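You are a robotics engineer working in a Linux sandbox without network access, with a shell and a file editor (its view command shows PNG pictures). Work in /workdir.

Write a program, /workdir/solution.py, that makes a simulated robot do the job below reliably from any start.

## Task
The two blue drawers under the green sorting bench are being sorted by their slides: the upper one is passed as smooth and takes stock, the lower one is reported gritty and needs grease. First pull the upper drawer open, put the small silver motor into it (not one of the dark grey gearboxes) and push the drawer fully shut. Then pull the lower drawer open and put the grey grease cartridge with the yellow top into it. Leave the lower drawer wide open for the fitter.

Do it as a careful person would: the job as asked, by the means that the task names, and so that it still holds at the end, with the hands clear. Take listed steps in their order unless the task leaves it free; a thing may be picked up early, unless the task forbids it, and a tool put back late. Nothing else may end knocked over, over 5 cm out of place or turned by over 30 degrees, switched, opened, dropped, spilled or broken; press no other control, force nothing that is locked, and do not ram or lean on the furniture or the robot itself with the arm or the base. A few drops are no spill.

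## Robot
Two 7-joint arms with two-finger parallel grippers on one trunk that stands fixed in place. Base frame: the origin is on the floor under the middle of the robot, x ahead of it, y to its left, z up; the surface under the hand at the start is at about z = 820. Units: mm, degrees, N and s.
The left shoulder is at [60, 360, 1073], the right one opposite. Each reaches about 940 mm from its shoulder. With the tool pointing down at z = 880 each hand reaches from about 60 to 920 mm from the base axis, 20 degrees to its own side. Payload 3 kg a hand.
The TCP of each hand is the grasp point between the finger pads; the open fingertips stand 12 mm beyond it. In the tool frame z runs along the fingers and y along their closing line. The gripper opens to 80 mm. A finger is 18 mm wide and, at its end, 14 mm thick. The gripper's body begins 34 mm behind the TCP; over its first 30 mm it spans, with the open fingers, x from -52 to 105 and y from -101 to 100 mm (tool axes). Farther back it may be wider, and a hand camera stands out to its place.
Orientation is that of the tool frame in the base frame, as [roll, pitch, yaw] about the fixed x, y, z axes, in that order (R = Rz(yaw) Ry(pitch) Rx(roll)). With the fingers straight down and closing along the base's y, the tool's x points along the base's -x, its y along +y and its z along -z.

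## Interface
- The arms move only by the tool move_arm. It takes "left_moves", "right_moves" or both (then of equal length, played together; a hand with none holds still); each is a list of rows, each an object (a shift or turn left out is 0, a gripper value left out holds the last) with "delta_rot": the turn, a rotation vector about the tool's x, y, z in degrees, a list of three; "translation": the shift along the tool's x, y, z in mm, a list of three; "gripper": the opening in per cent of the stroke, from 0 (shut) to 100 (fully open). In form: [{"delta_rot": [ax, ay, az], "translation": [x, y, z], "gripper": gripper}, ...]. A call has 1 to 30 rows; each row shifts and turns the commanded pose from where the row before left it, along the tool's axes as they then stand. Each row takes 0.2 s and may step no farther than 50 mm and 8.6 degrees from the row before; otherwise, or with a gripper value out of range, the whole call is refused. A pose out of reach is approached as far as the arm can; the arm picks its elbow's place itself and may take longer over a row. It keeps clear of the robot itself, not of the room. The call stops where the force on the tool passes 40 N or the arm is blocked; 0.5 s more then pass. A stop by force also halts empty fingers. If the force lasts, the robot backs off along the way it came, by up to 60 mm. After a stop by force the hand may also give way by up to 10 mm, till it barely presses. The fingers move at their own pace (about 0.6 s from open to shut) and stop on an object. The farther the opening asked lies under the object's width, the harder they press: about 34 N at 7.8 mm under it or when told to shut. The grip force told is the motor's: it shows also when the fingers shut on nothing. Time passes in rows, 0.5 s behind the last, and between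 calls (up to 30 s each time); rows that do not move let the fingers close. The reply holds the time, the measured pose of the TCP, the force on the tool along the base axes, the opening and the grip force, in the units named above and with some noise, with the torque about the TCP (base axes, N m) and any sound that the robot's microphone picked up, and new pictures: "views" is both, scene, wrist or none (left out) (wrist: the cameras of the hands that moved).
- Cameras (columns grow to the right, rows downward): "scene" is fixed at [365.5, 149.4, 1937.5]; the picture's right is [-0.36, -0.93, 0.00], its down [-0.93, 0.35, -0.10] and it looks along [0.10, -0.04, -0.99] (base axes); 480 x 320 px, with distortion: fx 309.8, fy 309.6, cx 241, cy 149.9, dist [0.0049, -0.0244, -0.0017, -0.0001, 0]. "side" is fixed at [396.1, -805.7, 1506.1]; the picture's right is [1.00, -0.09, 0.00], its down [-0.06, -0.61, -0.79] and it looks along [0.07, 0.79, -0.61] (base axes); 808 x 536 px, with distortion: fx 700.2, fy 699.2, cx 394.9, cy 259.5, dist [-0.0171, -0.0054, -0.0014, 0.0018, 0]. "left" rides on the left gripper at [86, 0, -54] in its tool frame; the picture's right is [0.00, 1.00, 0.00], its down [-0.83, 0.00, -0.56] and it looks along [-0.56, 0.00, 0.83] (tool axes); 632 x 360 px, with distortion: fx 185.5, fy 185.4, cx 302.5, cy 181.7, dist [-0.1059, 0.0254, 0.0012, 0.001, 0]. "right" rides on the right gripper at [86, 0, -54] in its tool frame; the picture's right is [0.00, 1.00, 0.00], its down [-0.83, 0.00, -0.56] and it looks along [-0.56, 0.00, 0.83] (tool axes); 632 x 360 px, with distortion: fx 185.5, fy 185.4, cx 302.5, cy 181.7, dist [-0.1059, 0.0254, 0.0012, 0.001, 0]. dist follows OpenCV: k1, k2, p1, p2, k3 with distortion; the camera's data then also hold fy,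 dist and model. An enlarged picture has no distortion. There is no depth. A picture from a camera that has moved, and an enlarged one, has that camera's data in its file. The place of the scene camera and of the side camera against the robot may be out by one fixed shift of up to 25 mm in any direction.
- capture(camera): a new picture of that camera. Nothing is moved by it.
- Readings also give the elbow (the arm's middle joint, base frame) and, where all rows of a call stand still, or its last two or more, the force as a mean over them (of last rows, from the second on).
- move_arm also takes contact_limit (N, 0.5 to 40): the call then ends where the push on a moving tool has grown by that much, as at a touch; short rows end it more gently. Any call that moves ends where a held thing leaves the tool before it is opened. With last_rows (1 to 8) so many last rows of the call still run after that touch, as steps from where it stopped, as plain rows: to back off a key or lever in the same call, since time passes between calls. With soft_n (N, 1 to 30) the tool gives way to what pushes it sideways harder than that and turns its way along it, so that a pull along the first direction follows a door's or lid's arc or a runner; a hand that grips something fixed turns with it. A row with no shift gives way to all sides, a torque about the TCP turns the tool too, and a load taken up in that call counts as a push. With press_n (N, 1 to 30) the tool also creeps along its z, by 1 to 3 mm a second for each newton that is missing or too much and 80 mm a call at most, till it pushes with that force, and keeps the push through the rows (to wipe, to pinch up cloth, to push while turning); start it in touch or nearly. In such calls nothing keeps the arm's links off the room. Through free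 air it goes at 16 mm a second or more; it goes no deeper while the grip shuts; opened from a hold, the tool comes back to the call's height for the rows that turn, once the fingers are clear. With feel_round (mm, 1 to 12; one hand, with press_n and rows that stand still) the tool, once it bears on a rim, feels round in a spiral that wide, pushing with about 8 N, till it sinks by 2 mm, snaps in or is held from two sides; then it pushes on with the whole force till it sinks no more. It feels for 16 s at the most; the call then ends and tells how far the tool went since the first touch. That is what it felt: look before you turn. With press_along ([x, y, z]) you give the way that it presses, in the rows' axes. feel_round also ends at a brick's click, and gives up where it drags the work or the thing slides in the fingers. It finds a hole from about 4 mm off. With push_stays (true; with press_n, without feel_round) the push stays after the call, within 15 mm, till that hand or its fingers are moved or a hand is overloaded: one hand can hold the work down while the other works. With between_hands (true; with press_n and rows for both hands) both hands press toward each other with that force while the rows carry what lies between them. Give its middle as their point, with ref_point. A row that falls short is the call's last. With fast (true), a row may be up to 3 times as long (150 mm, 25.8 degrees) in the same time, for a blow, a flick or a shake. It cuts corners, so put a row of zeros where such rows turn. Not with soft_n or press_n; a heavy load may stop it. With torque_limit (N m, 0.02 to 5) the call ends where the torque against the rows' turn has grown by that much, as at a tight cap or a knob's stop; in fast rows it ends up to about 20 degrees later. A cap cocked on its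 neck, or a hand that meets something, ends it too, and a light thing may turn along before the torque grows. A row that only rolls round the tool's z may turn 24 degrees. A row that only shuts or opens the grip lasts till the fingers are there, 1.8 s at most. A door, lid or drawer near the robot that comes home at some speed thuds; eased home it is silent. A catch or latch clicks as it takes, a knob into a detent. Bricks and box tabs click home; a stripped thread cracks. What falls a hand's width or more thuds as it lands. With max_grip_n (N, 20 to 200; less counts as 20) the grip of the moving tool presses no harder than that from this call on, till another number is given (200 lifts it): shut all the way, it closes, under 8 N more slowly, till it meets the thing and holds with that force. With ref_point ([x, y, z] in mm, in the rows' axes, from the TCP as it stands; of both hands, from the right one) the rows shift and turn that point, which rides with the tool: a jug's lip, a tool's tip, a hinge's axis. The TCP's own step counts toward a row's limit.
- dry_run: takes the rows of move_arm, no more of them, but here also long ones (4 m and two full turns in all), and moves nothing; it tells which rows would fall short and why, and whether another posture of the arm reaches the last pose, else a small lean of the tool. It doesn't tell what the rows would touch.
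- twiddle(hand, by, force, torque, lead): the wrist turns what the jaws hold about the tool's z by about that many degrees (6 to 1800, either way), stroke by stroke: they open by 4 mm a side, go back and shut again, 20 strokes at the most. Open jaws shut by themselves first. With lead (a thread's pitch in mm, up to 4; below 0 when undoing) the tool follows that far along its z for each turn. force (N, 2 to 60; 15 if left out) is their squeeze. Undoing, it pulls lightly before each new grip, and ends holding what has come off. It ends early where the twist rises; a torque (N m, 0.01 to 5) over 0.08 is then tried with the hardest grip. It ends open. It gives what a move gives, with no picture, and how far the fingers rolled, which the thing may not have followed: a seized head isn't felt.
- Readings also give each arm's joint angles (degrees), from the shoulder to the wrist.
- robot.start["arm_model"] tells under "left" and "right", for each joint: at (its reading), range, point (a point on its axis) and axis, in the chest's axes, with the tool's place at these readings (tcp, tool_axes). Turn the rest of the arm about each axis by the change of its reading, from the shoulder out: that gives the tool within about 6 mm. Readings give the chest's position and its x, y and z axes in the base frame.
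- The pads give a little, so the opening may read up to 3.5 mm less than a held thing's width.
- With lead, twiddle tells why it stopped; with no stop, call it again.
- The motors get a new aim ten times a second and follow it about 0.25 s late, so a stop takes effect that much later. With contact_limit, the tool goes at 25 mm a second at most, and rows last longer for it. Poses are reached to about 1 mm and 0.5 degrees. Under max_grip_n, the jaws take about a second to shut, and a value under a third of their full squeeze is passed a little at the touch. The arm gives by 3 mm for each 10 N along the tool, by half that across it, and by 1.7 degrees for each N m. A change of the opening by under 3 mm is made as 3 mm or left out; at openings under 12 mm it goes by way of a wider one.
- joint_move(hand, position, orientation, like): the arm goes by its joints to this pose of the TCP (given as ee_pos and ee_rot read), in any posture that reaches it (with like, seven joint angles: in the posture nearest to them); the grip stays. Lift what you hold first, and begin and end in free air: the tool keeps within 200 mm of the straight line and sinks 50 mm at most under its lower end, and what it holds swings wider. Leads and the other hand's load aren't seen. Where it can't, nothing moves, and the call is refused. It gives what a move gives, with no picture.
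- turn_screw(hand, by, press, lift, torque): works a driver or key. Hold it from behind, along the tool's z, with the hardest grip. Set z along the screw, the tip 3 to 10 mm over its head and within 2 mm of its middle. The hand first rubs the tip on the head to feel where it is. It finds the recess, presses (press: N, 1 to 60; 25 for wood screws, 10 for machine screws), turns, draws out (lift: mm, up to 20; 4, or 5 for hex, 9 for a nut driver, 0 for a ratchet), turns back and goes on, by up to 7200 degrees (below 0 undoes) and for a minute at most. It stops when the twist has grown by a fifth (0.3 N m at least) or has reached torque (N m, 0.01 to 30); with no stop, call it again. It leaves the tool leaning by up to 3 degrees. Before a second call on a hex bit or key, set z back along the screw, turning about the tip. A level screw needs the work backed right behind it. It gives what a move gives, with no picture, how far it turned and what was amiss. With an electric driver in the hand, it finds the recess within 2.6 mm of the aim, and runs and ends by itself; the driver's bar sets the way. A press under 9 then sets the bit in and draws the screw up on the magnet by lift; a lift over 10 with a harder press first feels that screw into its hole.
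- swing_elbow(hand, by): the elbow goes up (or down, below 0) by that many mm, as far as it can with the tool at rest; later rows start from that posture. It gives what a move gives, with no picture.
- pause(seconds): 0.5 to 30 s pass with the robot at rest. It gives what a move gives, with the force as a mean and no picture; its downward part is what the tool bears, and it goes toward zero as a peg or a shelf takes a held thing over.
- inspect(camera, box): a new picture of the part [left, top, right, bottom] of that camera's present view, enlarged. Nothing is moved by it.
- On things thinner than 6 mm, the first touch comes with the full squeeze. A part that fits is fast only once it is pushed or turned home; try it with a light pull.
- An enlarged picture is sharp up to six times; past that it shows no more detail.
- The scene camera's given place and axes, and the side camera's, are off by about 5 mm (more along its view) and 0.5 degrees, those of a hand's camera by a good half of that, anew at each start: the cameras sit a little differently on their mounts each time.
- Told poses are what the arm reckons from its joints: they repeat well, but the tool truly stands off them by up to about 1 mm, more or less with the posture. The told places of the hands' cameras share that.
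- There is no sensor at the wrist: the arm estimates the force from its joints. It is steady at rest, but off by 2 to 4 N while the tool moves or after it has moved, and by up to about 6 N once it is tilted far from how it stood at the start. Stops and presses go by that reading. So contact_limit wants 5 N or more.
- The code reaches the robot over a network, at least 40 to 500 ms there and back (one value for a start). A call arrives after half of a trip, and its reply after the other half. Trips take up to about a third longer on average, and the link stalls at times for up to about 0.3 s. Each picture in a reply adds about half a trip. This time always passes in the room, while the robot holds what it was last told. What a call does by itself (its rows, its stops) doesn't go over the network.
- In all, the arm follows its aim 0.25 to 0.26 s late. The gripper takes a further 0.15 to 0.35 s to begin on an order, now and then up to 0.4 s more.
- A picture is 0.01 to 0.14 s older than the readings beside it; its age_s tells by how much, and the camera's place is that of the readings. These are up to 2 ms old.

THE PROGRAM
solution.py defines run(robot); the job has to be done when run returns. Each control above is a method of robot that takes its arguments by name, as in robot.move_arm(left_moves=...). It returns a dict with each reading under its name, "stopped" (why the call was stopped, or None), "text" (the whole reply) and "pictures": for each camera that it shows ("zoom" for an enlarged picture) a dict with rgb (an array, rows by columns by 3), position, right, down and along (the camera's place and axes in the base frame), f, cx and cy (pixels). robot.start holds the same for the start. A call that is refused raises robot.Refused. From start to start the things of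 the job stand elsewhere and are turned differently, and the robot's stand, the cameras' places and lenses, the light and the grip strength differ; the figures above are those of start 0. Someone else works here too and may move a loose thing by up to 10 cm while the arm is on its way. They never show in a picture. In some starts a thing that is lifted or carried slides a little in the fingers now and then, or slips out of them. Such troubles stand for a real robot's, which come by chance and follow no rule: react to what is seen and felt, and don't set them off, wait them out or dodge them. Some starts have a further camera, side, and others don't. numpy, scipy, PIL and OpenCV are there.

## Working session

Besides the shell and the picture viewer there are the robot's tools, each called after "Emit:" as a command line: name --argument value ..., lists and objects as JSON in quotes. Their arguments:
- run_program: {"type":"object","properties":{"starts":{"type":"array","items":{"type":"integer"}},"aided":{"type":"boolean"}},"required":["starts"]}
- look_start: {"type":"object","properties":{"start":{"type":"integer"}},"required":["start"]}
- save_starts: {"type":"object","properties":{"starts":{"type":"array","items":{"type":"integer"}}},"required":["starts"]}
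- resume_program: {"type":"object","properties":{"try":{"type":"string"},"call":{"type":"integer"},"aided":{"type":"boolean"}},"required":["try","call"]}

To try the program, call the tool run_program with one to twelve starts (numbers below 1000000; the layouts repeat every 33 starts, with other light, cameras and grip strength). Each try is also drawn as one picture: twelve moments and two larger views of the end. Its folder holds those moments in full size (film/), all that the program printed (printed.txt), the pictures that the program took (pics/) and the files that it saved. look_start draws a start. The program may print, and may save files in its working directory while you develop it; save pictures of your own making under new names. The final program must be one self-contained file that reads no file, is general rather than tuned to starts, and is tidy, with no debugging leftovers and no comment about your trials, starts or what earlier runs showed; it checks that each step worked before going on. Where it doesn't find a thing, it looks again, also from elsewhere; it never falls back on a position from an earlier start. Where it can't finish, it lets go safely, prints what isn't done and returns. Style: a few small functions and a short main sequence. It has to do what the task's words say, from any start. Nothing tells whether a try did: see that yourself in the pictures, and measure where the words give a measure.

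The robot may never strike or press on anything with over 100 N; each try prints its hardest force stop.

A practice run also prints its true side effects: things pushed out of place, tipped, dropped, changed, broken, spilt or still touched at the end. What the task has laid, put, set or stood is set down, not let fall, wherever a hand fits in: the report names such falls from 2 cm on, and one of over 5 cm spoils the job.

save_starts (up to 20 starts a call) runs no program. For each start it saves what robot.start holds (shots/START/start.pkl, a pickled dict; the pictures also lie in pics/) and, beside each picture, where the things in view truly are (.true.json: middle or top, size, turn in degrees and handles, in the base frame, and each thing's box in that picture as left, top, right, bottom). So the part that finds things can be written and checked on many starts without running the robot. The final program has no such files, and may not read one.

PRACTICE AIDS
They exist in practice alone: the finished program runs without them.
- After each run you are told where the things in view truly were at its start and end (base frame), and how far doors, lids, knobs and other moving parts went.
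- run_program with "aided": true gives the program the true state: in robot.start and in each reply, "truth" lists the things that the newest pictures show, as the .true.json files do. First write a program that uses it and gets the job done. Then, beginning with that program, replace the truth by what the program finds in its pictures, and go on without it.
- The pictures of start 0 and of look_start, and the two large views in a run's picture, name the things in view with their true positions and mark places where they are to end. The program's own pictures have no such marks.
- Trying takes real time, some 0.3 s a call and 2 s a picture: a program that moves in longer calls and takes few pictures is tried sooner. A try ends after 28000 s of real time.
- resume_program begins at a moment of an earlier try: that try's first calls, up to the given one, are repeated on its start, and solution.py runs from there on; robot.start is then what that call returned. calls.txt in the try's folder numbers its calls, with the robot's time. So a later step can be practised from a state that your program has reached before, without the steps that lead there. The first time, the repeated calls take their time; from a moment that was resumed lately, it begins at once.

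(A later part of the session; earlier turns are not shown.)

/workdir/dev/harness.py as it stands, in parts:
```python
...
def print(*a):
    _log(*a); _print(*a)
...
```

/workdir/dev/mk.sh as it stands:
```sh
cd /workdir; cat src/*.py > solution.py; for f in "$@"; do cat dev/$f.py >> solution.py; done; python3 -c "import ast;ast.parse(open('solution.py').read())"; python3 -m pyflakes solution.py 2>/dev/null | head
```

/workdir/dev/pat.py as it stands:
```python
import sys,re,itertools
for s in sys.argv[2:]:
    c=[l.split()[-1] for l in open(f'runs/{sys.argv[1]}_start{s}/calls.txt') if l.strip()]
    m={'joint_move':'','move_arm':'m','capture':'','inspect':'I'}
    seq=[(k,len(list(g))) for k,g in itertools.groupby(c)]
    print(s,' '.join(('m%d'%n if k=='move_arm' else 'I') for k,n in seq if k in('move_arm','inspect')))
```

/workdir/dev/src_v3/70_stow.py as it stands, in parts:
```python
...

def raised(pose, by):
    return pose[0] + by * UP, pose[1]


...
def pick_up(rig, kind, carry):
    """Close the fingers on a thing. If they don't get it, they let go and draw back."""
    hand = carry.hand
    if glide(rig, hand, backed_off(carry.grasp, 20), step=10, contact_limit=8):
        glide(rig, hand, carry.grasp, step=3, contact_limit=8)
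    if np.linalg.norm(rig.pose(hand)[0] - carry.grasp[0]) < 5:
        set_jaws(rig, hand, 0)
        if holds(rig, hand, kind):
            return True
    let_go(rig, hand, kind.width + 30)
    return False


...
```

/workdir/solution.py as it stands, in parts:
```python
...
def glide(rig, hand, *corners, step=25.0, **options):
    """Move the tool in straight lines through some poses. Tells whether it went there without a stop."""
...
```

Emit:
run_program --starts '[104,105,106,107,108,109,110,111,112,113,114,115]'

```text
start 104: the program ran to its end; ended at 270 s after 136 calls; force stops 1, the hardest at 40 N; side effects: none; picture: runs/024_start104/film.png
truly, at the start (base frame, mm): sorting bench upper drawer middle [716.0, 404.0, 680.0], slid to 0.0 (shut 0.0, open 416.0); pinion motor middle [907.0, 284.0, 841.0], turned -149.0 degrees; sorting bench second drawer middle [716.0, 404.0, 547.0], slid to 0.0 (shut 0.0, open 416.0); grease cartridge middle [549.0, 281.0, 865.0], turned -55.0 degrees; brass pulley middle [374.0, 697.0, 831.0], turned -39.0 degrees; parts bin middle [389.0, 714.0, 855.0], turned -45.0 degrees
truly, at the end (base frame, mm): sorting bench upper drawer middle [716.0, 404.0, 680.0], slid to -0.0 (shut 0.0, open 416.0); pinion motor middle [522.0, 369.0, 660.0], turned -117.0 degrees; sorting bench upper drawer floor top [771.0, 460.0, 647.0], turned -45.0 degrees; sorting bench second drawer middle [430.0, 119.0, 547.0], slid to 404.1 (shut 0.0, open 416.0); grease cartridge middle [429.0, 121.0, 559.0], turned -83.0 degrees; sorting bench second drawer floor top [485.0, 174.0, 514.0], turned -45.0 degrees
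truly, parts that move: sorting bench upper drawer slides from 0 (shut) to 416 (open) mm: 0 at the start, 0 to 331.6 on the way, -0 at the end; sorting bench second drawer slides from 0 (shut) to 416 (open) mm: 0 at the start, 0 to 404.1 on the way, 404.1 at the end
The motor slipped into the drawer and stays where it fell: the hand doesn't fit there.

start 105: the program ran to its end; ended at 292 s after 158 calls; force stops 0; side effects: none; picture: runs/024_start105/film.png
truly, at the start (base frame, mm): sorting bench upper drawer middle [857.0, 192.0, 680.0], slid to 0.0 (shut 0.0, open 416.0); pinion motor middle [909.0, 199.0, 841.0], turned 93.0 degrees; sorting bench second drawer middle [857.0, 192.0, 547.0], slid to 0.0 (shut 0.0, open 416.0); grease cartridge middle [780.0, 346.0, 865.0], turned 147.0 degrees; parts bin middle [318.0, 813.0, 975.0], turned -39.0 degrees; sealed motor can carton middle [304.0, 799.0, 885.0], turned -44.0 degrees; brass pulley middle [484.0, 515.0, 831.0], turned -66.0 degrees; brass pulley middle [517.0, 545.0, 831.0], turned 134.0 degrees; brass pulley middle [455.0, 483.0, 831.0], turned -112.0 degrees; brass pulley middle [548.0, 579.0, 831.0], turned -69.0 degrees; parts bin middle [530.0, 502.0, 855.0], turned -45.0 degrees; brass pulley middle [515.0, 485.0, 831.0], turned -39.0 degrees; brass pulley middle [547.0, 519.0, 831.0], turned -172.0 degrees; brass pulley middle [483.0, 457.0, 831.0], turned 52.0 degrees; brass pulley middle [579.0, 549.0, 831.0], turned 153.0 degrees; brass pulley middle [544.0, 460.0, 831.0], turned 58.0 degrees
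truly, at the end (base frame, mm): sorting bench upper drawer middle [857.0, 192.0, 680.0], slid to -0.0 (shut 0.0, open 416.0); pinion motor middle [827.0, 165.0, 665.0], turned 67.0 degrees; sorting bench second drawer middle [571.0, -94.0, 547.0], slid to 404.1 (shut 0.0, open 416.0); grease cartridge middle [568.0, -97.0, 559.0], turned 112.0 degrees; sorting bench second drawer floor top [626.0, -38.0, 514.0], turned -45.0 degrees
truly, parts that move: sorting bench upper drawer slides from 0 (shut) to 416 (open) mm: 0 at the start, 0 to 334.7 on the way, -0 at the end; sorting bench second drawer slides from 0 (shut) to 416 (open) mm: 0 at the start, 0 to 404.1 on the way, 404.1 at the end

start 106: the program ran to its end; ended at 394 s after 190 calls; force stops 0; side effects: none; picture: runs/024_start106/film.png
truly, at the start (base frame, mm): sorting bench upper drawer middle [842.0, 30.0, 680.0], slid to 0.0 (shut 0.0, open 416.0); pinion motor middle [877.0, -188.0, 841.0], turned -33.0 degrees; sorting bench second drawer middle [842.0, 30.0, 547.0], slid to 0.0 (shut 0.0, open 416.0); grease cartridge middle [875.0, 237.0, 865.0], turned 31.0 degrees; brass pulley middle [809.0, 441.0, 831.0], turned 13.0 degrees; brass pulley middle [807.0, 478.0, 831.0], turned -84.0 degrees; parts bin middle [830.0, 480.0, 855.0], turned -90.0 degrees; brass pulley middle [853.0, 440.0, 831.0], turned -135.0 degrees; brass pulley middle [806.0, 521.0, 831.0], turned -111.0 degrees; brass pulley middle [854.0, 480.0, 831.0], turned 143.0 degrees; brass pulley middle [851.0, 520.0, 831.0], turned 89.0 degrees; brass pulley middle [895.0, 439.0, 831.0], turned 52.0 degrees; brass pulley middle [897.0, 479.0, 831.0], turned 108.0 degrees; parts tray middle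 [901.0, -100.0, 828.0], turned -90.0 degrees; brass pulley middle [897.0, 522.0, 831.0], turned -114.0 degrees
truly, at the end (base frame, mm): sorting bench upper drawer middle [842.0, 30.0, 680.0], slid to 0.0 (shut 0.0, open 416.0); pinion motor middle [805.0, 33.0, 665.0], turned 7.0 degrees; sorting bench second drawer middle [440.0, 30.0, 547.0], slid to 402.0 (shut 0.0, open 416.0); grease cartridge middle [433.0, 30.0, 559.0], turned -2.0 degrees; sorting bench second drawer floor top [518.0, 30.0, 514.0], turned -90.0 degrees
truly, parts that move: sorting bench upper drawer slides from 0 (shut) to 416 (open) mm: 0 at the start, 0 to 335.4 on the way, 0 at the end; sorting bench second drawer slides from 0 (shut) to 416 (open) mm: 0 at the start, 0 to 402 on the way, 402 at the end

start 107: the program ran to its end; ended at 257 s after 144 calls; force stops 0; side effects: none; picture: runs/024_start107/film.png
truly, at the start (base frame, mm): sorting bench upper drawer middle [786.0, 192.0, 680.0], slid to 0.0 (shut 0.0, open 416.0); pinion motor middle [784.0, 129.0, 841.0], turned -168.0 degrees; sorting bench second drawer middle [786.0, 192.0, 547.0], slid to 0.0 (shut 0.0, open 416.0); grease cartridge middle [576.0, 194.0, 865.0], turned -86.0 degrees; brass pulley middle [439.0, 427.0, 831.0], turned 138.0 degrees; brass pulley middle [473.0, 460.0, 831.0], turned 58.0 degrees; brass pulley middle [412.0, 457.0, 831.0], turned 52.0 degrees; parts tray middle [858.0, 146.0, 828.0], turned -45.0 degrees; brass pulley middle [445.0, 485.0, 831.0], turned -39.0 degrees; parts bin middle [460.0, 502.0, 855.0], turned -45.0 degrees; brass pulley middle [384.0, 483.0, 831.0], turned -112.0 degrees; brass pulley middle [476.0, 519.0, 831.0],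 turned -172.0 degrees
truly, at the end (base frame, mm): sorting bench upper drawer middle [786.0, 192.0, 680.0], slid to 0.0 (shut 0.0, open 416.0); pinion motor middle [757.0, 158.0, 659.0], turned -148.0 degrees; sorting bench second drawer middle [502.0, -92.0, 547.0], slid to 402.0 (shut 0.0, open 416.0); grease cartridge middle [498.0, -99.0, 559.0], turned -114.0 degrees; sorting bench second drawer floor top [557.0, -37.0, 514.0], turned -45.0 degrees
truly, parts that move: sorting bench upper drawer slides from 0 (shut) to 416 (open) mm: 0 at the start, 0 to 333.8 on the way, 0 at the end; sorting bench second drawer slides from 0 (shut) to 416 (open) mm: 0 at the start, 0 to 402 on the way, 402 at the end

start 108: the program ran to its end; ended at 222 s after 121 calls; force stops 0; side effects: none; picture: runs/024_start108/film.png
truly, at the start (base frame, mm): sorting bench upper drawer middle [892.0, 369.0, 680.0], slid to 0.0 (shut 0.0, open 416.0); pinion motor middle [907.0, 207.0, 841.0], turned 51.0 degrees; sorting bench second drawer middle [892.0, 369.0, 547.0], slid to 0.0 (shut 0.0, open 416.0); grease cartridge middle [833.0, 380.0, 865.0], turned 134.0 degrees; brass pulley middle [579.0, 636.0, 831.0], turned 58.0 degrees; brass pulley middle [551.0, 661.0, 831.0], turned -39.0 degrees; parts bin middle [566.0, 679.0, 855.0], turned -45.0 degrees; brass pulley middle [520.0, 691.0, 831.0], turned -66.0 degrees; brass pulley middle [610.0, 667.0, 831.0], turned -90.0 degrees; brass pulley middle [582.0, 696.0, 831.0], turned -172.0 degrees; brass pulley middle [553.0, 721.0, 831.0], turned 134.0 degrees; brass pulley middle [641.0, 696.0, 831.0], turned 97.0 degrees; brass pulley middle [614.0, 726.0, 831.0], turned 153.0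 degrees
truly, at the end (base frame, mm): sorting bench upper drawer middle [892.0, 369.0, 680.0], slid to -0.0 (shut 0.0, open 416.0); pinion motor middle [867.0, 338.0, 665.0], turned 11.0 degrees; sorting bench second drawer middle [605.0, 82.0, 547.0], slid to 405.8 (shut 0.0, open 416.0); grease cartridge middle [602.0, 79.0, 559.0], turned 104.0 degrees; sorting bench second drawer floor top [661.0, 137.0, 514.0], turned -45.0 degrees
truly, parts that move: sorting bench upper drawer slides from 0 (shut) to 416 (open) mm: 0 at the start, 0 to 332.7 on the way, -0 at the end; sorting bench second drawer slides from 0 (shut) to 416 (open) mm: 0 at the start, 0 to 405.8 on the way, 405.8 at the end

start 109: the program ran to its end; ended at 304 s after 164 calls; force stops 0; side effects: none; picture: runs/024_start109/film.png
truly, at the start (base frame, mm): sorting bench upper drawer middle [786.0, 263.0, 680.0], slid to 0.0 (shut 0.0, open 416.0); pinion motor middle [801.0, 83.0, 841.0], turned -124.0 degrees; sorting bench second drawer middle [786.0, 263.0, 547.0], slid to 0.0 (shut 0.0, open 416.0); grease cartridge middle [547.0, 281.0, 865.0], turned -29.0 degrees; brass pulley middle [473.0, 530.0, 831.0], turned 58.0 degrees; brass pulley middle [445.0, 555.0, 831.0], turned -39.0 degrees; parts bin middle [460.0, 573.0, 855.0], turned -45.0 degrees; brass pulley middle [504.0, 561.0, 831.0], turned -90.0 degrees; brass pulley middle [414.0, 585.0, 831.0], turned -66.0 degrees; brass pulley middle [476.0, 589.0, 831.0], turned -172.0 degrees; parts tray middle [849.0, 142.0, 828.0], turned -45.0 degrees; brass pulley middle [535.0, 590.0, 831.0], turned 97.0 degrees
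truly, at the end (base frame, mm): sorting bench upper drawer middle [786.0, 263.0, 680.0], slid to -0.0 (shut 0.0, open 416.0); pinion motor middle [791.0, 261.0, 659.0], turned -121.0 degrees; sorting bench second drawer middle [501.0, -23.0, 547.0], slid to 404.0 (shut 0.0, open 416.0); grease cartridge middle [498.0, -28.0, 532.0], turned -86.0 degrees; sorting bench second drawer floor top [556.0, 32.0, 514.0], turned -45.0 degrees
truly, parts that move: sorting bench upper drawer slides from 0 (shut) to 416 (open) mm: 0 at the start, 0 to 332.4 on the way, -0 at the end; sorting bench second drawer slides from 0 (shut) to 416 (open) mm: 0 at the start, 0 to 404 on the way, 404 at the end

start 110: the program ran to its end; ended at 279 s after 158 calls; force stops 0; side effects: none; picture: runs/024_start110/film.png
truly, at the start (base frame, mm): sorting bench upper drawer middle [822.0, 298.0, 680.0], slid to 0.0 (shut 0.0, open 416.0); pinion motor middle [937.0, 235.0, 841.0], turned 133.0 degrees; sorting bench second drawer middle [822.0, 298.0, 547.0], slid to 0.0 (shut 0.0, open 416.0); grease cartridge middle [697.0, 481.0, 865.0], turned 86.0 degrees; brass pulley middle [475.0, 533.0, 831.0], turned 138.0 degrees; brass pulley middle [508.0, 566.0, 831.0], turned 58.0 degrees; brass pulley middle [448.0, 563.0, 831.0], turned 52.0 degrees; brass pulley middle [480.0, 591.0, 831.0], turned -39.0 degrees; parts bin middle [495.0, 608.0, 855.0], turned -45.0 degrees; brass pulley middle [420.0, 589.0, 831.0], turned -112.0 degrees; brass pulley middle [512.0, 625.0, 831.0], turned -172.0 degrees; brass pulley middle [449.0, 621.0, 831.0], turned -66.0 degrees; brass pulley middle [543.0, 655.0, 831.0], turned 153.0 degrees; brass pulley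 middle [482.0, 651.0, 831.0], turned 134.0 degrees; brass pulley middle [513.0, 685.0, 831.0], turned -69.0 degrees
truly, at the end (base frame, mm): sorting bench upper drawer middle [822.0, 298.0, 680.0], slid to -0.0 (shut 0.0, open 416.0); pinion motor middle [796.0, 269.0, 665.0], turned 107.0 degrees; sorting bench second drawer middle [534.0, 11.0, 547.0], slid to 406.8 (shut 0.0, open 416.0); grease cartridge middle [531.0, 2.0, 532.0], turned -29.0 degrees; sorting bench second drawer floor top [589.0, 66.0, 514.0], turned -45.0 degrees
truly, parts that move: sorting bench upper drawer slides from 0 (shut) to 416 (open) mm: 0 at the start, 0 to 336.4 on the way, -0 at the end; sorting bench second drawer slides from 0 (shut) to 416 (open) mm: 0 at the start, 0 to 406.8 on the way, 406.8 at the end

start 111: the program ran to its end; ended at 237 s after 136 calls; force stops 0; side effects: none; picture: runs/024_start111/film.png
truly, at the start (base frame, mm): sorting bench upper drawer middle [786.0, 263.0, 680.0], slid to 0.0 (shut 0.0, open 416.0); pinion motor middle [894.0, 143.0, 841.0], turned -37.0 degrees; sorting bench second drawer middle [786.0, 263.0, 547.0], slid to 0.0 (shut 0.0, open 416.0); grease cartridge middle [733.0, 374.0, 865.0], turned 65.0 degrees; brass pulley middle [439.0, 498.0, 831.0], turned 138.0 degrees; brass pulley middle [473.0, 530.0, 831.0], turned 58.0 degrees; brass pulley middle [413.0, 528.0, 831.0], turned 52.0 degrees; brass pulley middle [445.0, 555.0, 831.0], turned -39.0 degrees; parts bin middle [460.0, 573.0, 855.0], turned -45.0 degrees; brass pulley middle [504.0, 561.0, 831.0], turned -90.0 degrees; brass pulley middle [384.0, 554.0, 831.0], turned -112.0 degrees; brass pulley middle [476.0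, 589.0, 831.0], turned -172.0 degrees; brass pulley middle [535.0, 590.0, 831.0], turned 97.0 degrees; brass pulley middle [414.0, 585.0, 831.0], turned -66.0 degrees; brass pulley middle [446.0, 615.0, 831.0], turned 134.0 degrees; brass pulley middle [508.0, 619.0, 831.0], turned 153.0 degrees
truly, at the end (base frame, mm): sorting bench upper drawer middle [786.0, 263.0, 680.0], slid to 0.0 (shut 0.0, open 416.0); pinion motor middle [762.0, 228.0, 665.0], turned -58.0 degrees; sorting bench second drawer middle [500.0, -23.0, 547.0], slid to 404.7 (shut 0.0, open 416.0); grease cartridge middle [500.0, -32.0, 559.0], turned 23.0 degrees; sorting bench second drawer floor top [555.0, 32.0, 514.0], turned -45.0 degrees
truly, parts that move: sorting bench upper drawer slides from 0 (shut) to 416 (open) mm: 0 at the start, 0 to 335.1 on the way, 0 at the end; sorting bench second drawer slides from 0 (shut) to 416 (open) mm: 0 at the start, 0 to 404.7 on the way, 404.7 at the end

start 112: the program ran to its end; ended at 325 s after 184 calls; force stops 0; side effects: none; picture: runs/024_start112/film.png
truly, at the start (base frame, mm): sorting bench upper drawer middle [786.0, 263.0, 680.0], slid to 0.0 (shut 0.0, open 416.0); pinion motor middle [837.0, 52.0, 841.0], turned -129.0 degrees; sorting bench second drawer middle [786.0, 263.0, 547.0], slid to 0.0 (shut 0.0, open 416.0); grease cartridge middle [498.0, 266.0, 865.0], turned 72.0 degrees; brass pulley middle [439.0, 498.0, 831.0], turned 138.0 degrees; brass pulley middle [473.0, 530.0, 831.0], turned 58.0 degrees; brass pulley middle [504.0, 561.0, 831.0], turned -90.0 degrees; brass pulley middle [412.0, 528.0, 831.0], turned 52.0 degrees; parts bin middle [460.0, 573.0, 855.0],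 turned -45.0 degrees; brass pulley middle [445.0, 555.0, 831.0], turned -39.0 degrees; brass pulley middle [535.0, 590.0, 831.0], turned 97.0 degrees; brass pulley middle [476.0, 590.0, 831.0], turned -172.0 degrees; brass pulley middle [384.0, 554.0, 831.0], turned -112.0 degrees; brass pulley middle [508.0, 620.0, 831.0], turned 153.0 degrees; brass pulley middle [414.0, 585.0, 831.0], turned -66.0 degrees; brass pulley middle [446.0, 615.0, 831.0], turned 134.0 degrees
truly, at the end (base frame, mm): sorting bench upper drawer middle [786.0, 263.0, 680.0], slid to -0.0 (shut 0.0, open 416.0); pinion motor middle [1040.0, 299.0, 659.0], turned 55.0 degrees; sorting bench second drawer middle [499.0, -24.0, 547.0], slid to 406.2 (shut 0.0, open 416.0); grease cartridge middle [497.0, -25.0, 559.0], turned 32.0 degrees; sorting bench second drawer floor top [554.0, 31.0, 514.0], turned -45.0 degrees
truly, parts that move: sorting bench upper drawer slides from 0 (shut) to 416 (open) mm: 0 at the start, 0 to 336.2 on the way, -0 at the end; sorting bench second drawer slides from 0 (shut) to 416 (open) mm: 0 at the start, 0 to 406.2 on the way, 406.2 at the end
The motor slipped into the drawer and stays where it fell: the hand doesn't fit there.

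start 113: the program ran to its end; ended at 320 s after 144 calls; force stops 0; side effects: none; picture: runs/024_start113/film.png
truly, at the start (base frame, mm): sorting bench upper drawer middle [786.0, 334.0, 680.0], slid to 0.0 (shut 0.0, open 416.0); pinion motor middle [953.0, 175.0, 841.0], turned -55.0 degrees; sorting bench second drawer middle [786.0, 334.0, 547.0], slid to 0.0 (shut 0.0, open 416.0); grease cartridge middle [686.0, 417.0, 865.0], turned -176.0 degrees; brass pulley middle [413.0, 599.0, 831.0], turned 52.0 degrees; brass pulley middle [445.0, 626.0, 831.0], turned -39.0 degrees; parts bin middle [460.0, 643.0, 855.0], turned -45.0 degrees; brass pulley middle [476.0, 660.0, 831.0], turned -172.0 degrees; brass pulley middle [384.0, 624.0, 831.0], turned -112.0 degrees; brass pulley middle [414.0, 656.0, 831.0], turned -66.0 degrees; brass pulley middle [508.0, 690.0, 831.0], turned 153.0 degrees; brass pulley middle [446.0, 686.0, 831.0], turned 134.0 degrees; parts tray middle [938.0, 302.0, 828.0], turned -45.0 degrees
truly, at the end (base frame, mm): sorting bench upper drawer middle [786.0, 334.0, 680.0], slid to 0.0 (shut 0.0, open 416.0); pinion motor middle [787.0, 336.0, 665.0], turned -39.0 degrees; sorting bench second drawer middle [501.0, 48.0, 547.0], slid to 403.4 (shut 0.0, open 416.0); grease cartridge middle [494.0, 47.0, 559.0], turned 144.0 degrees; sorting bench second drawer floor top [556.0, 104.0, 514.0], turned -45.0 degrees
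truly, parts that move: sorting bench upper drawer slides from 0 (shut) to 416 (open) mm: 0 at the start, 0 to 332.6 on the way, 0 at the end; sorting bench second drawer slides from 0 (shut) to 416 (open) mm: 0 at the start, 0 to 403.4 on the way, 403.4 at the end

start 114: the program ran to its end; ended at 240 s after 123 calls; force stops 0; side effects: none; picture: runs/024_start114/film.png
truly, at the start (base frame, mm): sorting bench upper drawer middle [716.0, 192.0, 680.0], slid to 0.0 (shut 0.0, open 416.0); pinion motor middle [835.0, 130.0, 841.0], turned 165.0 degrees; sorting bench second drawer middle [716.0, 192.0, 547.0], slid to 0.0 (shut 0.0, open 416.0); grease cartridge middle [687.0, 218.0, 865.0], turned 172.0 degrees; brass pulley middle [342.0, 457.0, 831.0], turned 52.0 degrees; parts bin middle [389.0, 502.0, 855.0], turned -45.0 degrees; brass pulley middle [374.0, 485.0, 831.0], turned -39.0 degrees; parts tray middle [855.0, 148.0, 828.0], turned -45.0 degrees; brass pulley middle [405.0, 519.0, 831.0], turned -172.0 degrees; brass pulley middle [314.0, 483.0, 831.0], turned -112.0 degrees; brass pulley middle [437.0, 549.0, 831.0], turned 153.0 degrees; brass pulley middle [343.0, 515.0, 831.0], turned -66.0 degrees
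truly, at the end (base frame, mm): sorting bench upper drawer middle [716.0, 192.0, 680.0], slid to -0.0 (shut 0.0, open 416.0); pinion motor middle [686.0, 163.0, 665.0], turned 138.0 degrees; sorting bench second drawer middle [430.0, -93.0, 547.0], slid to 404.0 (shut 0.0, open 416.0); grease cartridge middle [426.0, -99.0, 559.0], turned 133.0 degrees; sorting bench second drawer floor top [485.0, -38.0, 514.0], turned -45.0 degrees
truly, parts that move: sorting bench upper drawer slides from 0 (shut) to 416 (open) mm: 0 at the start, 0 to 332.9 on the way, -0 at the end; sorting bench second drawer slides from 0 (shut) to 416 (open) mm: 0 at the start, 0 to 404 on the way, 404 at the end

start 115: the program ran to its end; ended at 302 s after 136 calls; force stops 0; side effects: none; picture: runs/024_start115/film.png
truly, at the start (base frame, mm): sorting bench upper drawer middle [857.0, 263.0, 680.0], slid to 0.0 (shut 0.0, open 416.0); pinion motor middle [932.0, 236.0, 841.0], turned -149.0 degrees; sorting bench second drawer middle [857.0, 263.0, 547.0], slid to 0.0 (shut 0.0, open 416.0); grease cartridge middle [725.0, 377.0, 865.0], turned -3.0 degrees; brass pulley middle [544.0, 530.0, 831.0], turned 58.0 degrees; brass pulley middle [515.0, 555.0, 831.0], turned -39.0 degrees; parts bin middle [530.0, 573.0, 855.0], turned -45.0 degrees; brass pulley middle [575.0, 561.0, 831.0], turned -90.0 degrees; brass pulley middle [484.0, 585.0, 831.0], turned -66.0 degrees; brass pulley middle [547.0, 589.0, 831.0], turned -172.0 degrees; brass pulley middle [517.0, 615.0, 831.0], turned 134.0 degrees; brass pulley middle [606.0, 590.0, 831.0], turned 97.0 degrees; brass pulley middle [579.0, 619.0, 831.0], turned 153.0 degrees; brass pulley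 middle [548.0, 649.0, 831.0], turned -69.0 degrees
truly, at the end (base frame, mm): sorting bench upper drawer middle [857.0, 263.0, 680.0], slid to 0.0 (shut 0.0, open 416.0); pinion motor middle [827.0, 230.0, 665.0], turned -175.0 degrees; sorting bench second drawer middle [570.0, -24.0, 547.0], slid to 405.5 (shut 0.0, open 416.0); grease cartridge middle [564.0, -29.0, 559.0], turned -42.0 degrees; sorting bench second drawer floor top [625.0, 31.0, 514.0], turned -45.0 degrees
truly, parts that move: sorting bench upper drawer slides from 0 (shut) to 416 (open) mm: 0 at the start, 0 to 334.5 on the way, 0 at the end; sorting bench second drawer slides from 0 (shut) to 416 (open) mm: 0 at the start, 0 to 405.5 on the way, 405.5 at the end
```

```bash
cd /workdir && md5sum solution.py && python3 dev/pat.py 024 104 105 106 107 108 109 110 111 112 113 114 115; for s in 104 112; do echo "== $s"; python3 - <<E
L=[l.split() for l in open('runs/024_start$s/calls.txt')]
out=[]
prev=0
for l in L:
    n,t,k=l[0],float(l[1]),l[3]
    if k in('move_arm','inspect'): out.append(f"{n}{'I' if k=='inspect' else ''}:{t-prev:.1f}")
    prev=t
print(' '.join(out))
E
done; ls runs/024_start104; grep -v -E "s (joint_move|move_arm|capture|inspect)$" runs/024_start104/calls.txt
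```

```text
d8567eba653688fad9d841d01256bc94  solution.py
104 I I m7 I I m2 I m8 I I m8 m7 m7 I I m2 I m10 I I
105 I I m7 I I m2 I m9 I I m8 m7 I I m2 I m9 I I m2 I m8 I I
106 I I m7 m7 m7 I I m2 I m9 I I m7 m7 m8 m7 m7 I I m2 I m9 I I
107 I I m7 I I m2 I m8 I I m10 I I m8 m7 I I m2 I m9 I I
108 I I m7 I I m2 I m8 I I m8 m7 m7 I I m2 I m9 I I
109 I I m7 I I m2 I m8 I I m10 I I m8 m7 I I m2 I m9 I I m10 I I
110 I I I m7 I I m2 I m9 I I m8 m7 I I m2 I m8 I I m10 I I
111 I I I m7 I I I I I m2 I m9 I I m8 m7 I I m2 I m9 I I
112 I I m7 I I m2 I m8 I I I I I I I I m8 m7 I I m2 I m8 I I m2 I m8 I I
113 I I m7 I I m2 I m9 I I m8 m7 m7 I I m2 I m9 I I
114 I I m7 I I m2 I m9 I I m8 m7 I I m2 I m9 I I
115 I I m7 I I m2 I m9 I I m8 m7 m7 I I m2 I m9 I I
== 104
6I:0.1 10I:0.2 17:1.4 18:0.8 19:3.1 20:2.4 21:6.5 22:2.3 23:1.3 31I:0.1 35I:0.2 38:1.3 39:0.8 41I:0.1 42:2.2 43:2.0 44:1.4 45:5.3 46:0.9 47:1.6 48:1.4 49:1.0 54I:0.1 57I:0.1 64:0.9 65:0.8 66:3.0 67:2.3 68:6.6 69:4.9 70:1.4 71:1.4 74:1.8 75:0.7 76:3.1 77:2.2 78:6.7 79:1.8 80:1.4 83:1.0 84:0.7 85:3.0 86:2.2 87:4.2 88:1.8 89:1.3 97I:0.1 100I:0.1 106:1.3 107:0.8 109I:0.1 110:2.2 111:2.0 112:1.8 113:6.6 114:1.0 115:1.0 116:1.1 117:1.4 118:1.3 119:1.0 127I:0.1 134I:0.1
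== 112
5I:0.1 9I:0.1 16:1.4 17:0.8 18:3.0 19:2.2 20:6.6 21:1.8 22:1.4 30I:0.1 37I:0.1 40:1.5 41:0.7 43I:0.2 44:2.3 45:2.0 46:1.6 47:5.4 48:1.0 49:1.6 50:1.4 51:1.0 59I:0.2 65I:0.4 69I:0.2 74I:0.1 79I:0.2 83I:0.2 87I:0.1 93I:0.2 97:1.0 98:0.8 99:3.0 100:2.2 101:6.6 102:4.4 103:1.5 104:1.4 107:1.0 108:0.8 109:3.0 110:2.2 111:6.7 112:1.8 113:1.4 120I:0.2 124I:0.2 130:1.2 131:0.8 133I:0.2 134:2.2 135:2.0 136:1.8 137:6.2 138:1.0 139:1.6 140:1.4 141:1.0 149I:0.2 152I:0.2 159:1.4 160:0.8 162I:0.1 163:2.3 164:2.0 165:1.8 166:1.8 167:3.2 168:1.4 169:1.5 170:1.1 179I:0.1 182I:0.1
calls.txt
film
film.png
pics
printed.txt
solution.py
```

View /workdir/runs/024_start104/film.png

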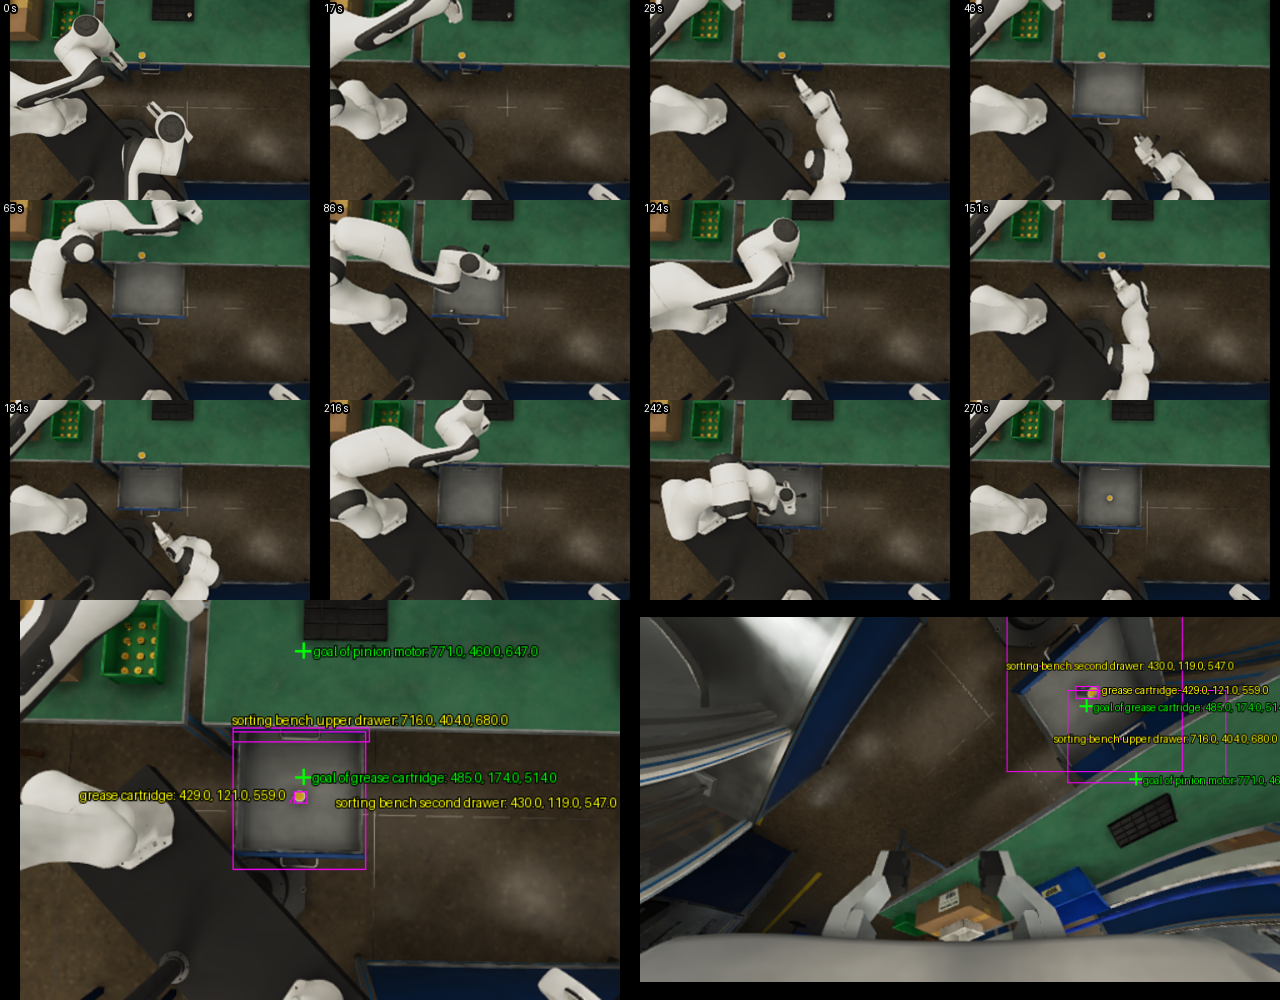

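```bash
cd /workdir && cat > dev/probe.py <<'E'
def run(robot):
    print({k: v for k, v in robot.start.items() if any(w in k for w in ("ee_pos", "width", "ft_force", "stopped"))})
E
cp dev/probe.py solution.py
```

```text
(no output)
```

Emit:
resume_program --try "024_start104" --call 114

```text
start 104: the program ran to its end; ended at 237 s after 0 calls; force stops 1, the hardest at 40 N; side effects: grease spare is still touched; picture: runs/025_start104/film.png
truly, at the start (base frame, mm): sorting bench upper drawer middle [716.0, 404.0, 680.0], slid to 0.0 (shut 0.0, open 416.0); pinion motor middle [907.0, 284.0, 841.0], turned -149.0 degrees; sorting bench second drawer middle [716.0, 404.0, 547.0], slid to 0.0 (shut 0.0, open 416.0); grease cartridge middle [549.0, 281.0, 865.0], turned -55.0 degrees; brass pulley middle [374.0, 697.0, 831.0], turned -39.0 degrees; parts bin middle [389.0, 714.0, 855.0], turned -45.0 degrees
truly, at the end (base frame, mm): sorting bench upper drawer middle [716.0, 404.0, 680.0], slid to -0.0 (shut 0.0, open 416.0); pinion motor middle [522.0, 369.0, 660.0], turned -117.0 degrees; sorting bench second drawer middle [430.0, 119.0, 547.0], slid to 404.1 (shut 0.0, open 416.0); grease cartridge middle [426.0, 118.0, 561.0], turned -84.0 degrees; sorting bench second drawer floor top [485.0, 174.0, 514.0], turned -45.0 degrees
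truly, parts that move: sorting bench upper drawer slides from 0 (shut) to 416 (open) mm: 0 at the start, 0 to 331.6 on the way, -0 at the end; sorting bench second drawer slides from 0 (shut) to 416 (open) mm: 0 at the start, 0 to 404.1 on the way, 404.1 at the end
{'stopped': 'stopped in row 1 (left hand): the force on the tool passed its limit at 40 N (the readings are from after the stop); the commanded pose is now the measured one', 'left_ee_pos': [424.2, 114.1, 606.0], 'left_ft_force': [-1.1, 1.8, 4.2], 'left_width': 35.0, 'right_ee_pos': [490.9, -435.9, 1326.9], 'right_ft_force': [-0.4, -0.8, -1.4], 'right_width': 40.0, 'stopped in row 1 (left hand)': 'the force on the tool passed its limit at 40 N (the readings are from after the stop); the commanded pose is now the measured one'}
```

Emit:
resume_program --try "024_start104" --call 45

```text
start 104: the program ran to its end; ended at 79 s after 0 calls; force stops 0; side effects: none; picture: runs/026_start104/film.png
truly, at the start (base frame, mm): sorting bench upper drawer middle [716.0, 404.0, 680.0], slid to 0.0 (shut 0.0, open 416.0); pinion motor middle [907.0, 284.0, 841.0], turned -149.0 degrees; sorting bench second drawer middle [716.0, 404.0, 547.0], slid to 0.0 (shut 0.0, open 416.0); grease cartridge middle [549.0, 281.0, 865.0], turned -55.0 degrees; brass pulley middle [374.0, 697.0, 831.0], turned -39.0 degrees; parts bin middle [389.0, 714.0, 855.0], turned -45.0 degrees
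truly, at the end (base frame, mm): sorting bench upper drawer middle [481.0, 170.0, 680.0], slid to 331.6 (shut 0.0, open 416.0); pinion motor middle [290.0, 149.0, 664.0], turned 114.0 degrees; sorting bench upper drawer floor top [536.0, 225.0, 647.0], turned -45.0 degrees; sorting bench second drawer middle [716.0, 404.0, 547.0], slid to 0.0 (shut 0.0, open 416.0); grease cartridge middle [549.0, 281.0, 865.0], turned -55.0 degrees; parts tray middle [894.0, 402.0, 828.0], turned -45.0 degrees
truly, parts that move: sorting bench upper drawer slides from 0 (shut) to 416 (open) mm: 0 at the start, 0 to 331.6 on the way, 331.6 at the end; sorting bench second drawer slides from 0 (shut) to 416 (open) mm: 0 at the start, 0 to 0 on the way, 0 at the end
{'stopped': 'stopped in row 24 (left hand): the held thing left the tool; the commanded pose is now the measured one', 'left_ee_pos': [556.3, 139.9, 876.7], 'left_ft_force': [0.1, -0.7, 2.0], 'left_width': 0.0, 'right_ee_pos': [491.1, -436.2, 1327.1], 'right_ft_force': [0.2, -0.3, 0.0], 'right_width': 40.0, 'stopped in row 24 (left hand)': 'the held thing left the tool; the commanded pose is now the measured one'}
```

Emit:
resume_program --try "024_start112" --call 47

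```text
start 112: the program ran to its end; ended at 84 s after 0 calls; force stops 0; side effects: none; picture: runs/027_start112/film.png
truly, at the start (base frame, mm): sorting bench upper drawer middle [786.0, 263.0, 680.0], slid to 0.0 (shut 0.0, open 416.0); pinion motor middle [837.0, 52.0, 841.0], turned -129.0 degrees; sorting bench second drawer middle [786.0, 263.0, 547.0], slid to 0.0 (shut 0.0, open 416.0); grease cartridge middle [498.0, 266.0, 865.0], turned 72.0 degrees; brass pulley middle [439.0, 498.0, 831.0], turned 138.0 degrees; brass pulley middle [473.0, 530.0, 831.0], turned 58.0 degrees; brass pulley middle [504.0, 561.0, 831.0], turned -90.0 degrees; brass pulley middle [412.0, 528.0, 831.0], turned 52.0 degrees; parts bin middle [460.0, 573.0, 855.0], turned -45.0 degrees; brass pulley middle [445.0, 555.0, 831.0], turned -39.0 degrees; brass pulley middle [535.0, 590.0, 831.0], turned 97.0 degrees; brass pulley middle [476.0, 590.0, 831.0], turned -172.0 degrees; brass pulley middle [384.0, 554.0, 831.0], turned -112.0 degrees; brass pulley middle [508.0, 620.0, 831.0], turned 153.0 degrees; brass pulley middle [414.0, 585.0, 831.0], turned -66.0 degrees; brass pulley middle [446.0, 615.0, 831.0], turned 134.0 degrees
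truly, at the end (base frame, mm): sorting bench upper drawer middle [548.0, 25.0, 680.0], slid to 336.2 (shut 0.0, open 416.0); pinion motor middle [765.0, 6.0, 659.0], turned -128.0 degrees; sorting bench upper drawer floor top [604.0, 80.0, 647.0], turned -45.0 degrees; sorting bench second drawer middle [786.0, 263.0, 547.0], slid to 0.0 (shut 0.0, open 416.0); grease cartridge middle [498.0, 266.0, 865.0], turned 72.0 degrees; parts tray middle [844.0, 138.0, 828.0], turned -45.0 degrees
truly, parts that move: sorting bench upper drawer slides from 0 (shut) to 416 (open) mm: 0 at the start, 0 to 336.2 on the way, 336.2 at the end; sorting bench second drawer slides from 0 (shut) to 416 (open) mm: 0 at the start, 0 to 0 on the way, 0 at the end
{'stopped': 'stopped in row 24 (left hand): the held thing left the tool; the commanded pose is now the measured one', 'left_ee_pos': [518.7, -1.6, 860.4], 'left_ft_force': [-0.7, 1.3, 0.4], 'left_width': 0.0, 'right_ee_pos': [490.7, -436.1, 1327.4], 'right_ft_force': [-0.7, -1.5, 0.0], 'right_width': 40.0, 'stopped in row 24 (left hand)': 'the held thing left the tool; the commanded pose is now the measured one'}
```

```bash
cd /workdir && cp dev/solution_v3.py solution.py && md5sum solution.py
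```

```text
d8567eba653688fad9d841d01256bc94  solution.py
```

```bash
cd /workdir && python3 - <<'E'
p='src/70_stow.py'
s=open(p).read()
old='''    hand = carry.hand
    if not glide(rig, hand, *carry.way, raised(carry.place, 25), step=20):
'''
new='''    hand, hover = carry.hand, min(SAG, carry.way[-1][0][2] - carry.place[0][2])
    if not glide(rig, hand, *carry.way, raised(carry.place, hover), step=20):
'''
assert s.count(old)==1
s=s.replace(old,new)
old='''def raised(pose, by):'''
new='''SAG = 42  # a held thing may have slid down in the fingers by almost this much, so the last of the way is felt


def raised(pose, by):'''
assert s.count(old)==1
s=s.replace(old,new)
open(p,'w').write(s)
E
sh dev/mk.sh && diff dev/solution_v3.py solution.py; awk 'length>120' solution.py; python3 -c "import solution" && rm -rf __pycache__; cp solution.py dev/solution_v4.py; md5sum solution.py
```

```text
920a921,923
> SAG = 42  # a held thing may have slid down in the fingers by almost this much, so the last of the way is felt
> 
> 
954,955c957,958
<     hand = carry.hand
<     if not glide(rig, hand, *carry.way, raised(carry.place, 25), step=20):
---
>     hand, hover = carry.hand, min(SAG, carry.way[-1][0][2] - carry.place[0][2])
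>     if not glide(rig, hand, *carry.way, raised(carry.place, hover), step=20):
9e90c16b94423e1020a5ba2841854e73  solution.py
```

Emit:
run_program --starts '[104,109]'

```text
start 104: the program ran to its end; ended at 253 s after 133 calls; force stops 0; side effects: none; picture: runs/028_start104/film.png
truly, at the start (base frame, mm): sorting bench upper drawer middle [716.0, 404.0, 680.0], slid to 0.0 (shut 0.0, open 416.0); pinion motor middle [907.0, 284.0, 841.0], turned -149.0 degrees; sorting bench second drawer middle [716.0, 404.0, 547.0], slid to 0.0 (shut 0.0, open 416.0); grease cartridge middle [549.0, 281.0, 865.0], turned -55.0 degrees; brass pulley middle [374.0, 697.0, 831.0], turned -39.0 degrees; parts bin middle [389.0, 714.0, 855.0], turned -45.0 degrees
truly, at the end (base frame, mm): sorting bench upper drawer middle [716.0, 404.0, 680.0], slid to -0.0 (shut 0.0, open 416.0); pinion motor middle [725.0, 331.0, 665.0], turned -174.0 degrees; sorting bench second drawer middle [430.0, 119.0, 547.0], slid to 403.5 (shut 0.0, open 416.0); grease cartridge middle [422.0, 117.0, 559.0], turned -81.0 degrees; sorting bench second drawer floor top [485.0, 174.0, 514.0], turned -45.0 degrees
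truly, parts that move: sorting bench upper drawer slides from 0 (shut) to 416 (open) mm: 0 at the start, 0 to 332.9 on the way, -0 at the end; sorting bench second drawer slides from 0 (shut) to 416 (open) mm: 0 at the start, 0 to 403.5 on the way, 403.5 at the end

start 109: the program ran to its end; ended at 241 s after 126 calls; force stops 0; side effects: none; picture: runs/028_start109/film.png
truly, at the start (base frame, mm): sorting bench upper drawer middle [786.0, 263.0, 680.0], slid to 0.0 (shut 0.0, open 416.0); pinion motor middle [801.0, 83.0, 841.0], turned -124.0 degrees; sorting bench second drawer middle [786.0, 263.0, 547.0], slid to 0.0 (shut 0.0, open 416.0); grease cartridge middle [547.0, 281.0, 865.0], turned -29.0 degrees; brass pulley middle [473.0, 530.0, 831.0], turned 58.0 degrees; brass pulley middle [445.0, 555.0, 831.0], turned -39.0 degrees; parts bin middle [460.0, 573.0, 855.0], turned -45.0 degrees; brass pulley middle [504.0, 561.0, 831.0], turned -90.0 degrees; brass pulley middle [414.0, 585.0, 831.0], turned -66.0 degrees; brass pulley middle [476.0, 589.0, 831.0], turned -172.0 degrees; parts tray middle [849.0, 142.0, 828.0], turned -45.0 degrees; brass pulley middle [535.0, 590.0, 831.0], turned 97.0 degrees
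truly, at the end (base frame, mm): sorting bench upper drawer middle [786.0, 263.0, 680.0], slid to 0.0 (shut 0.0, open 416.0); pinion motor middle [758.0, 234.0, 665.0], turned -142.0 degrees; sorting bench second drawer middle [501.0, -23.0, 547.0], slid to 403.9 (shut 0.0, open 416.0); grease cartridge middle [494.0, -23.0, 559.0], turned -65.0 degrees; sorting bench second drawer floor top [556.0, 32.0, 514.0], turned -45.0 degrees
truly, parts that move: sorting bench upper drawer slides from 0 (shut) to 416 (open) mm: 0 at the start, 0 to 333 on the way, 0 at the end; sorting bench second drawer slides from 0 (shut) to 416 (open) mm: 0 at the start, 0 to 403.9 on the way, 403.9 at the end
```

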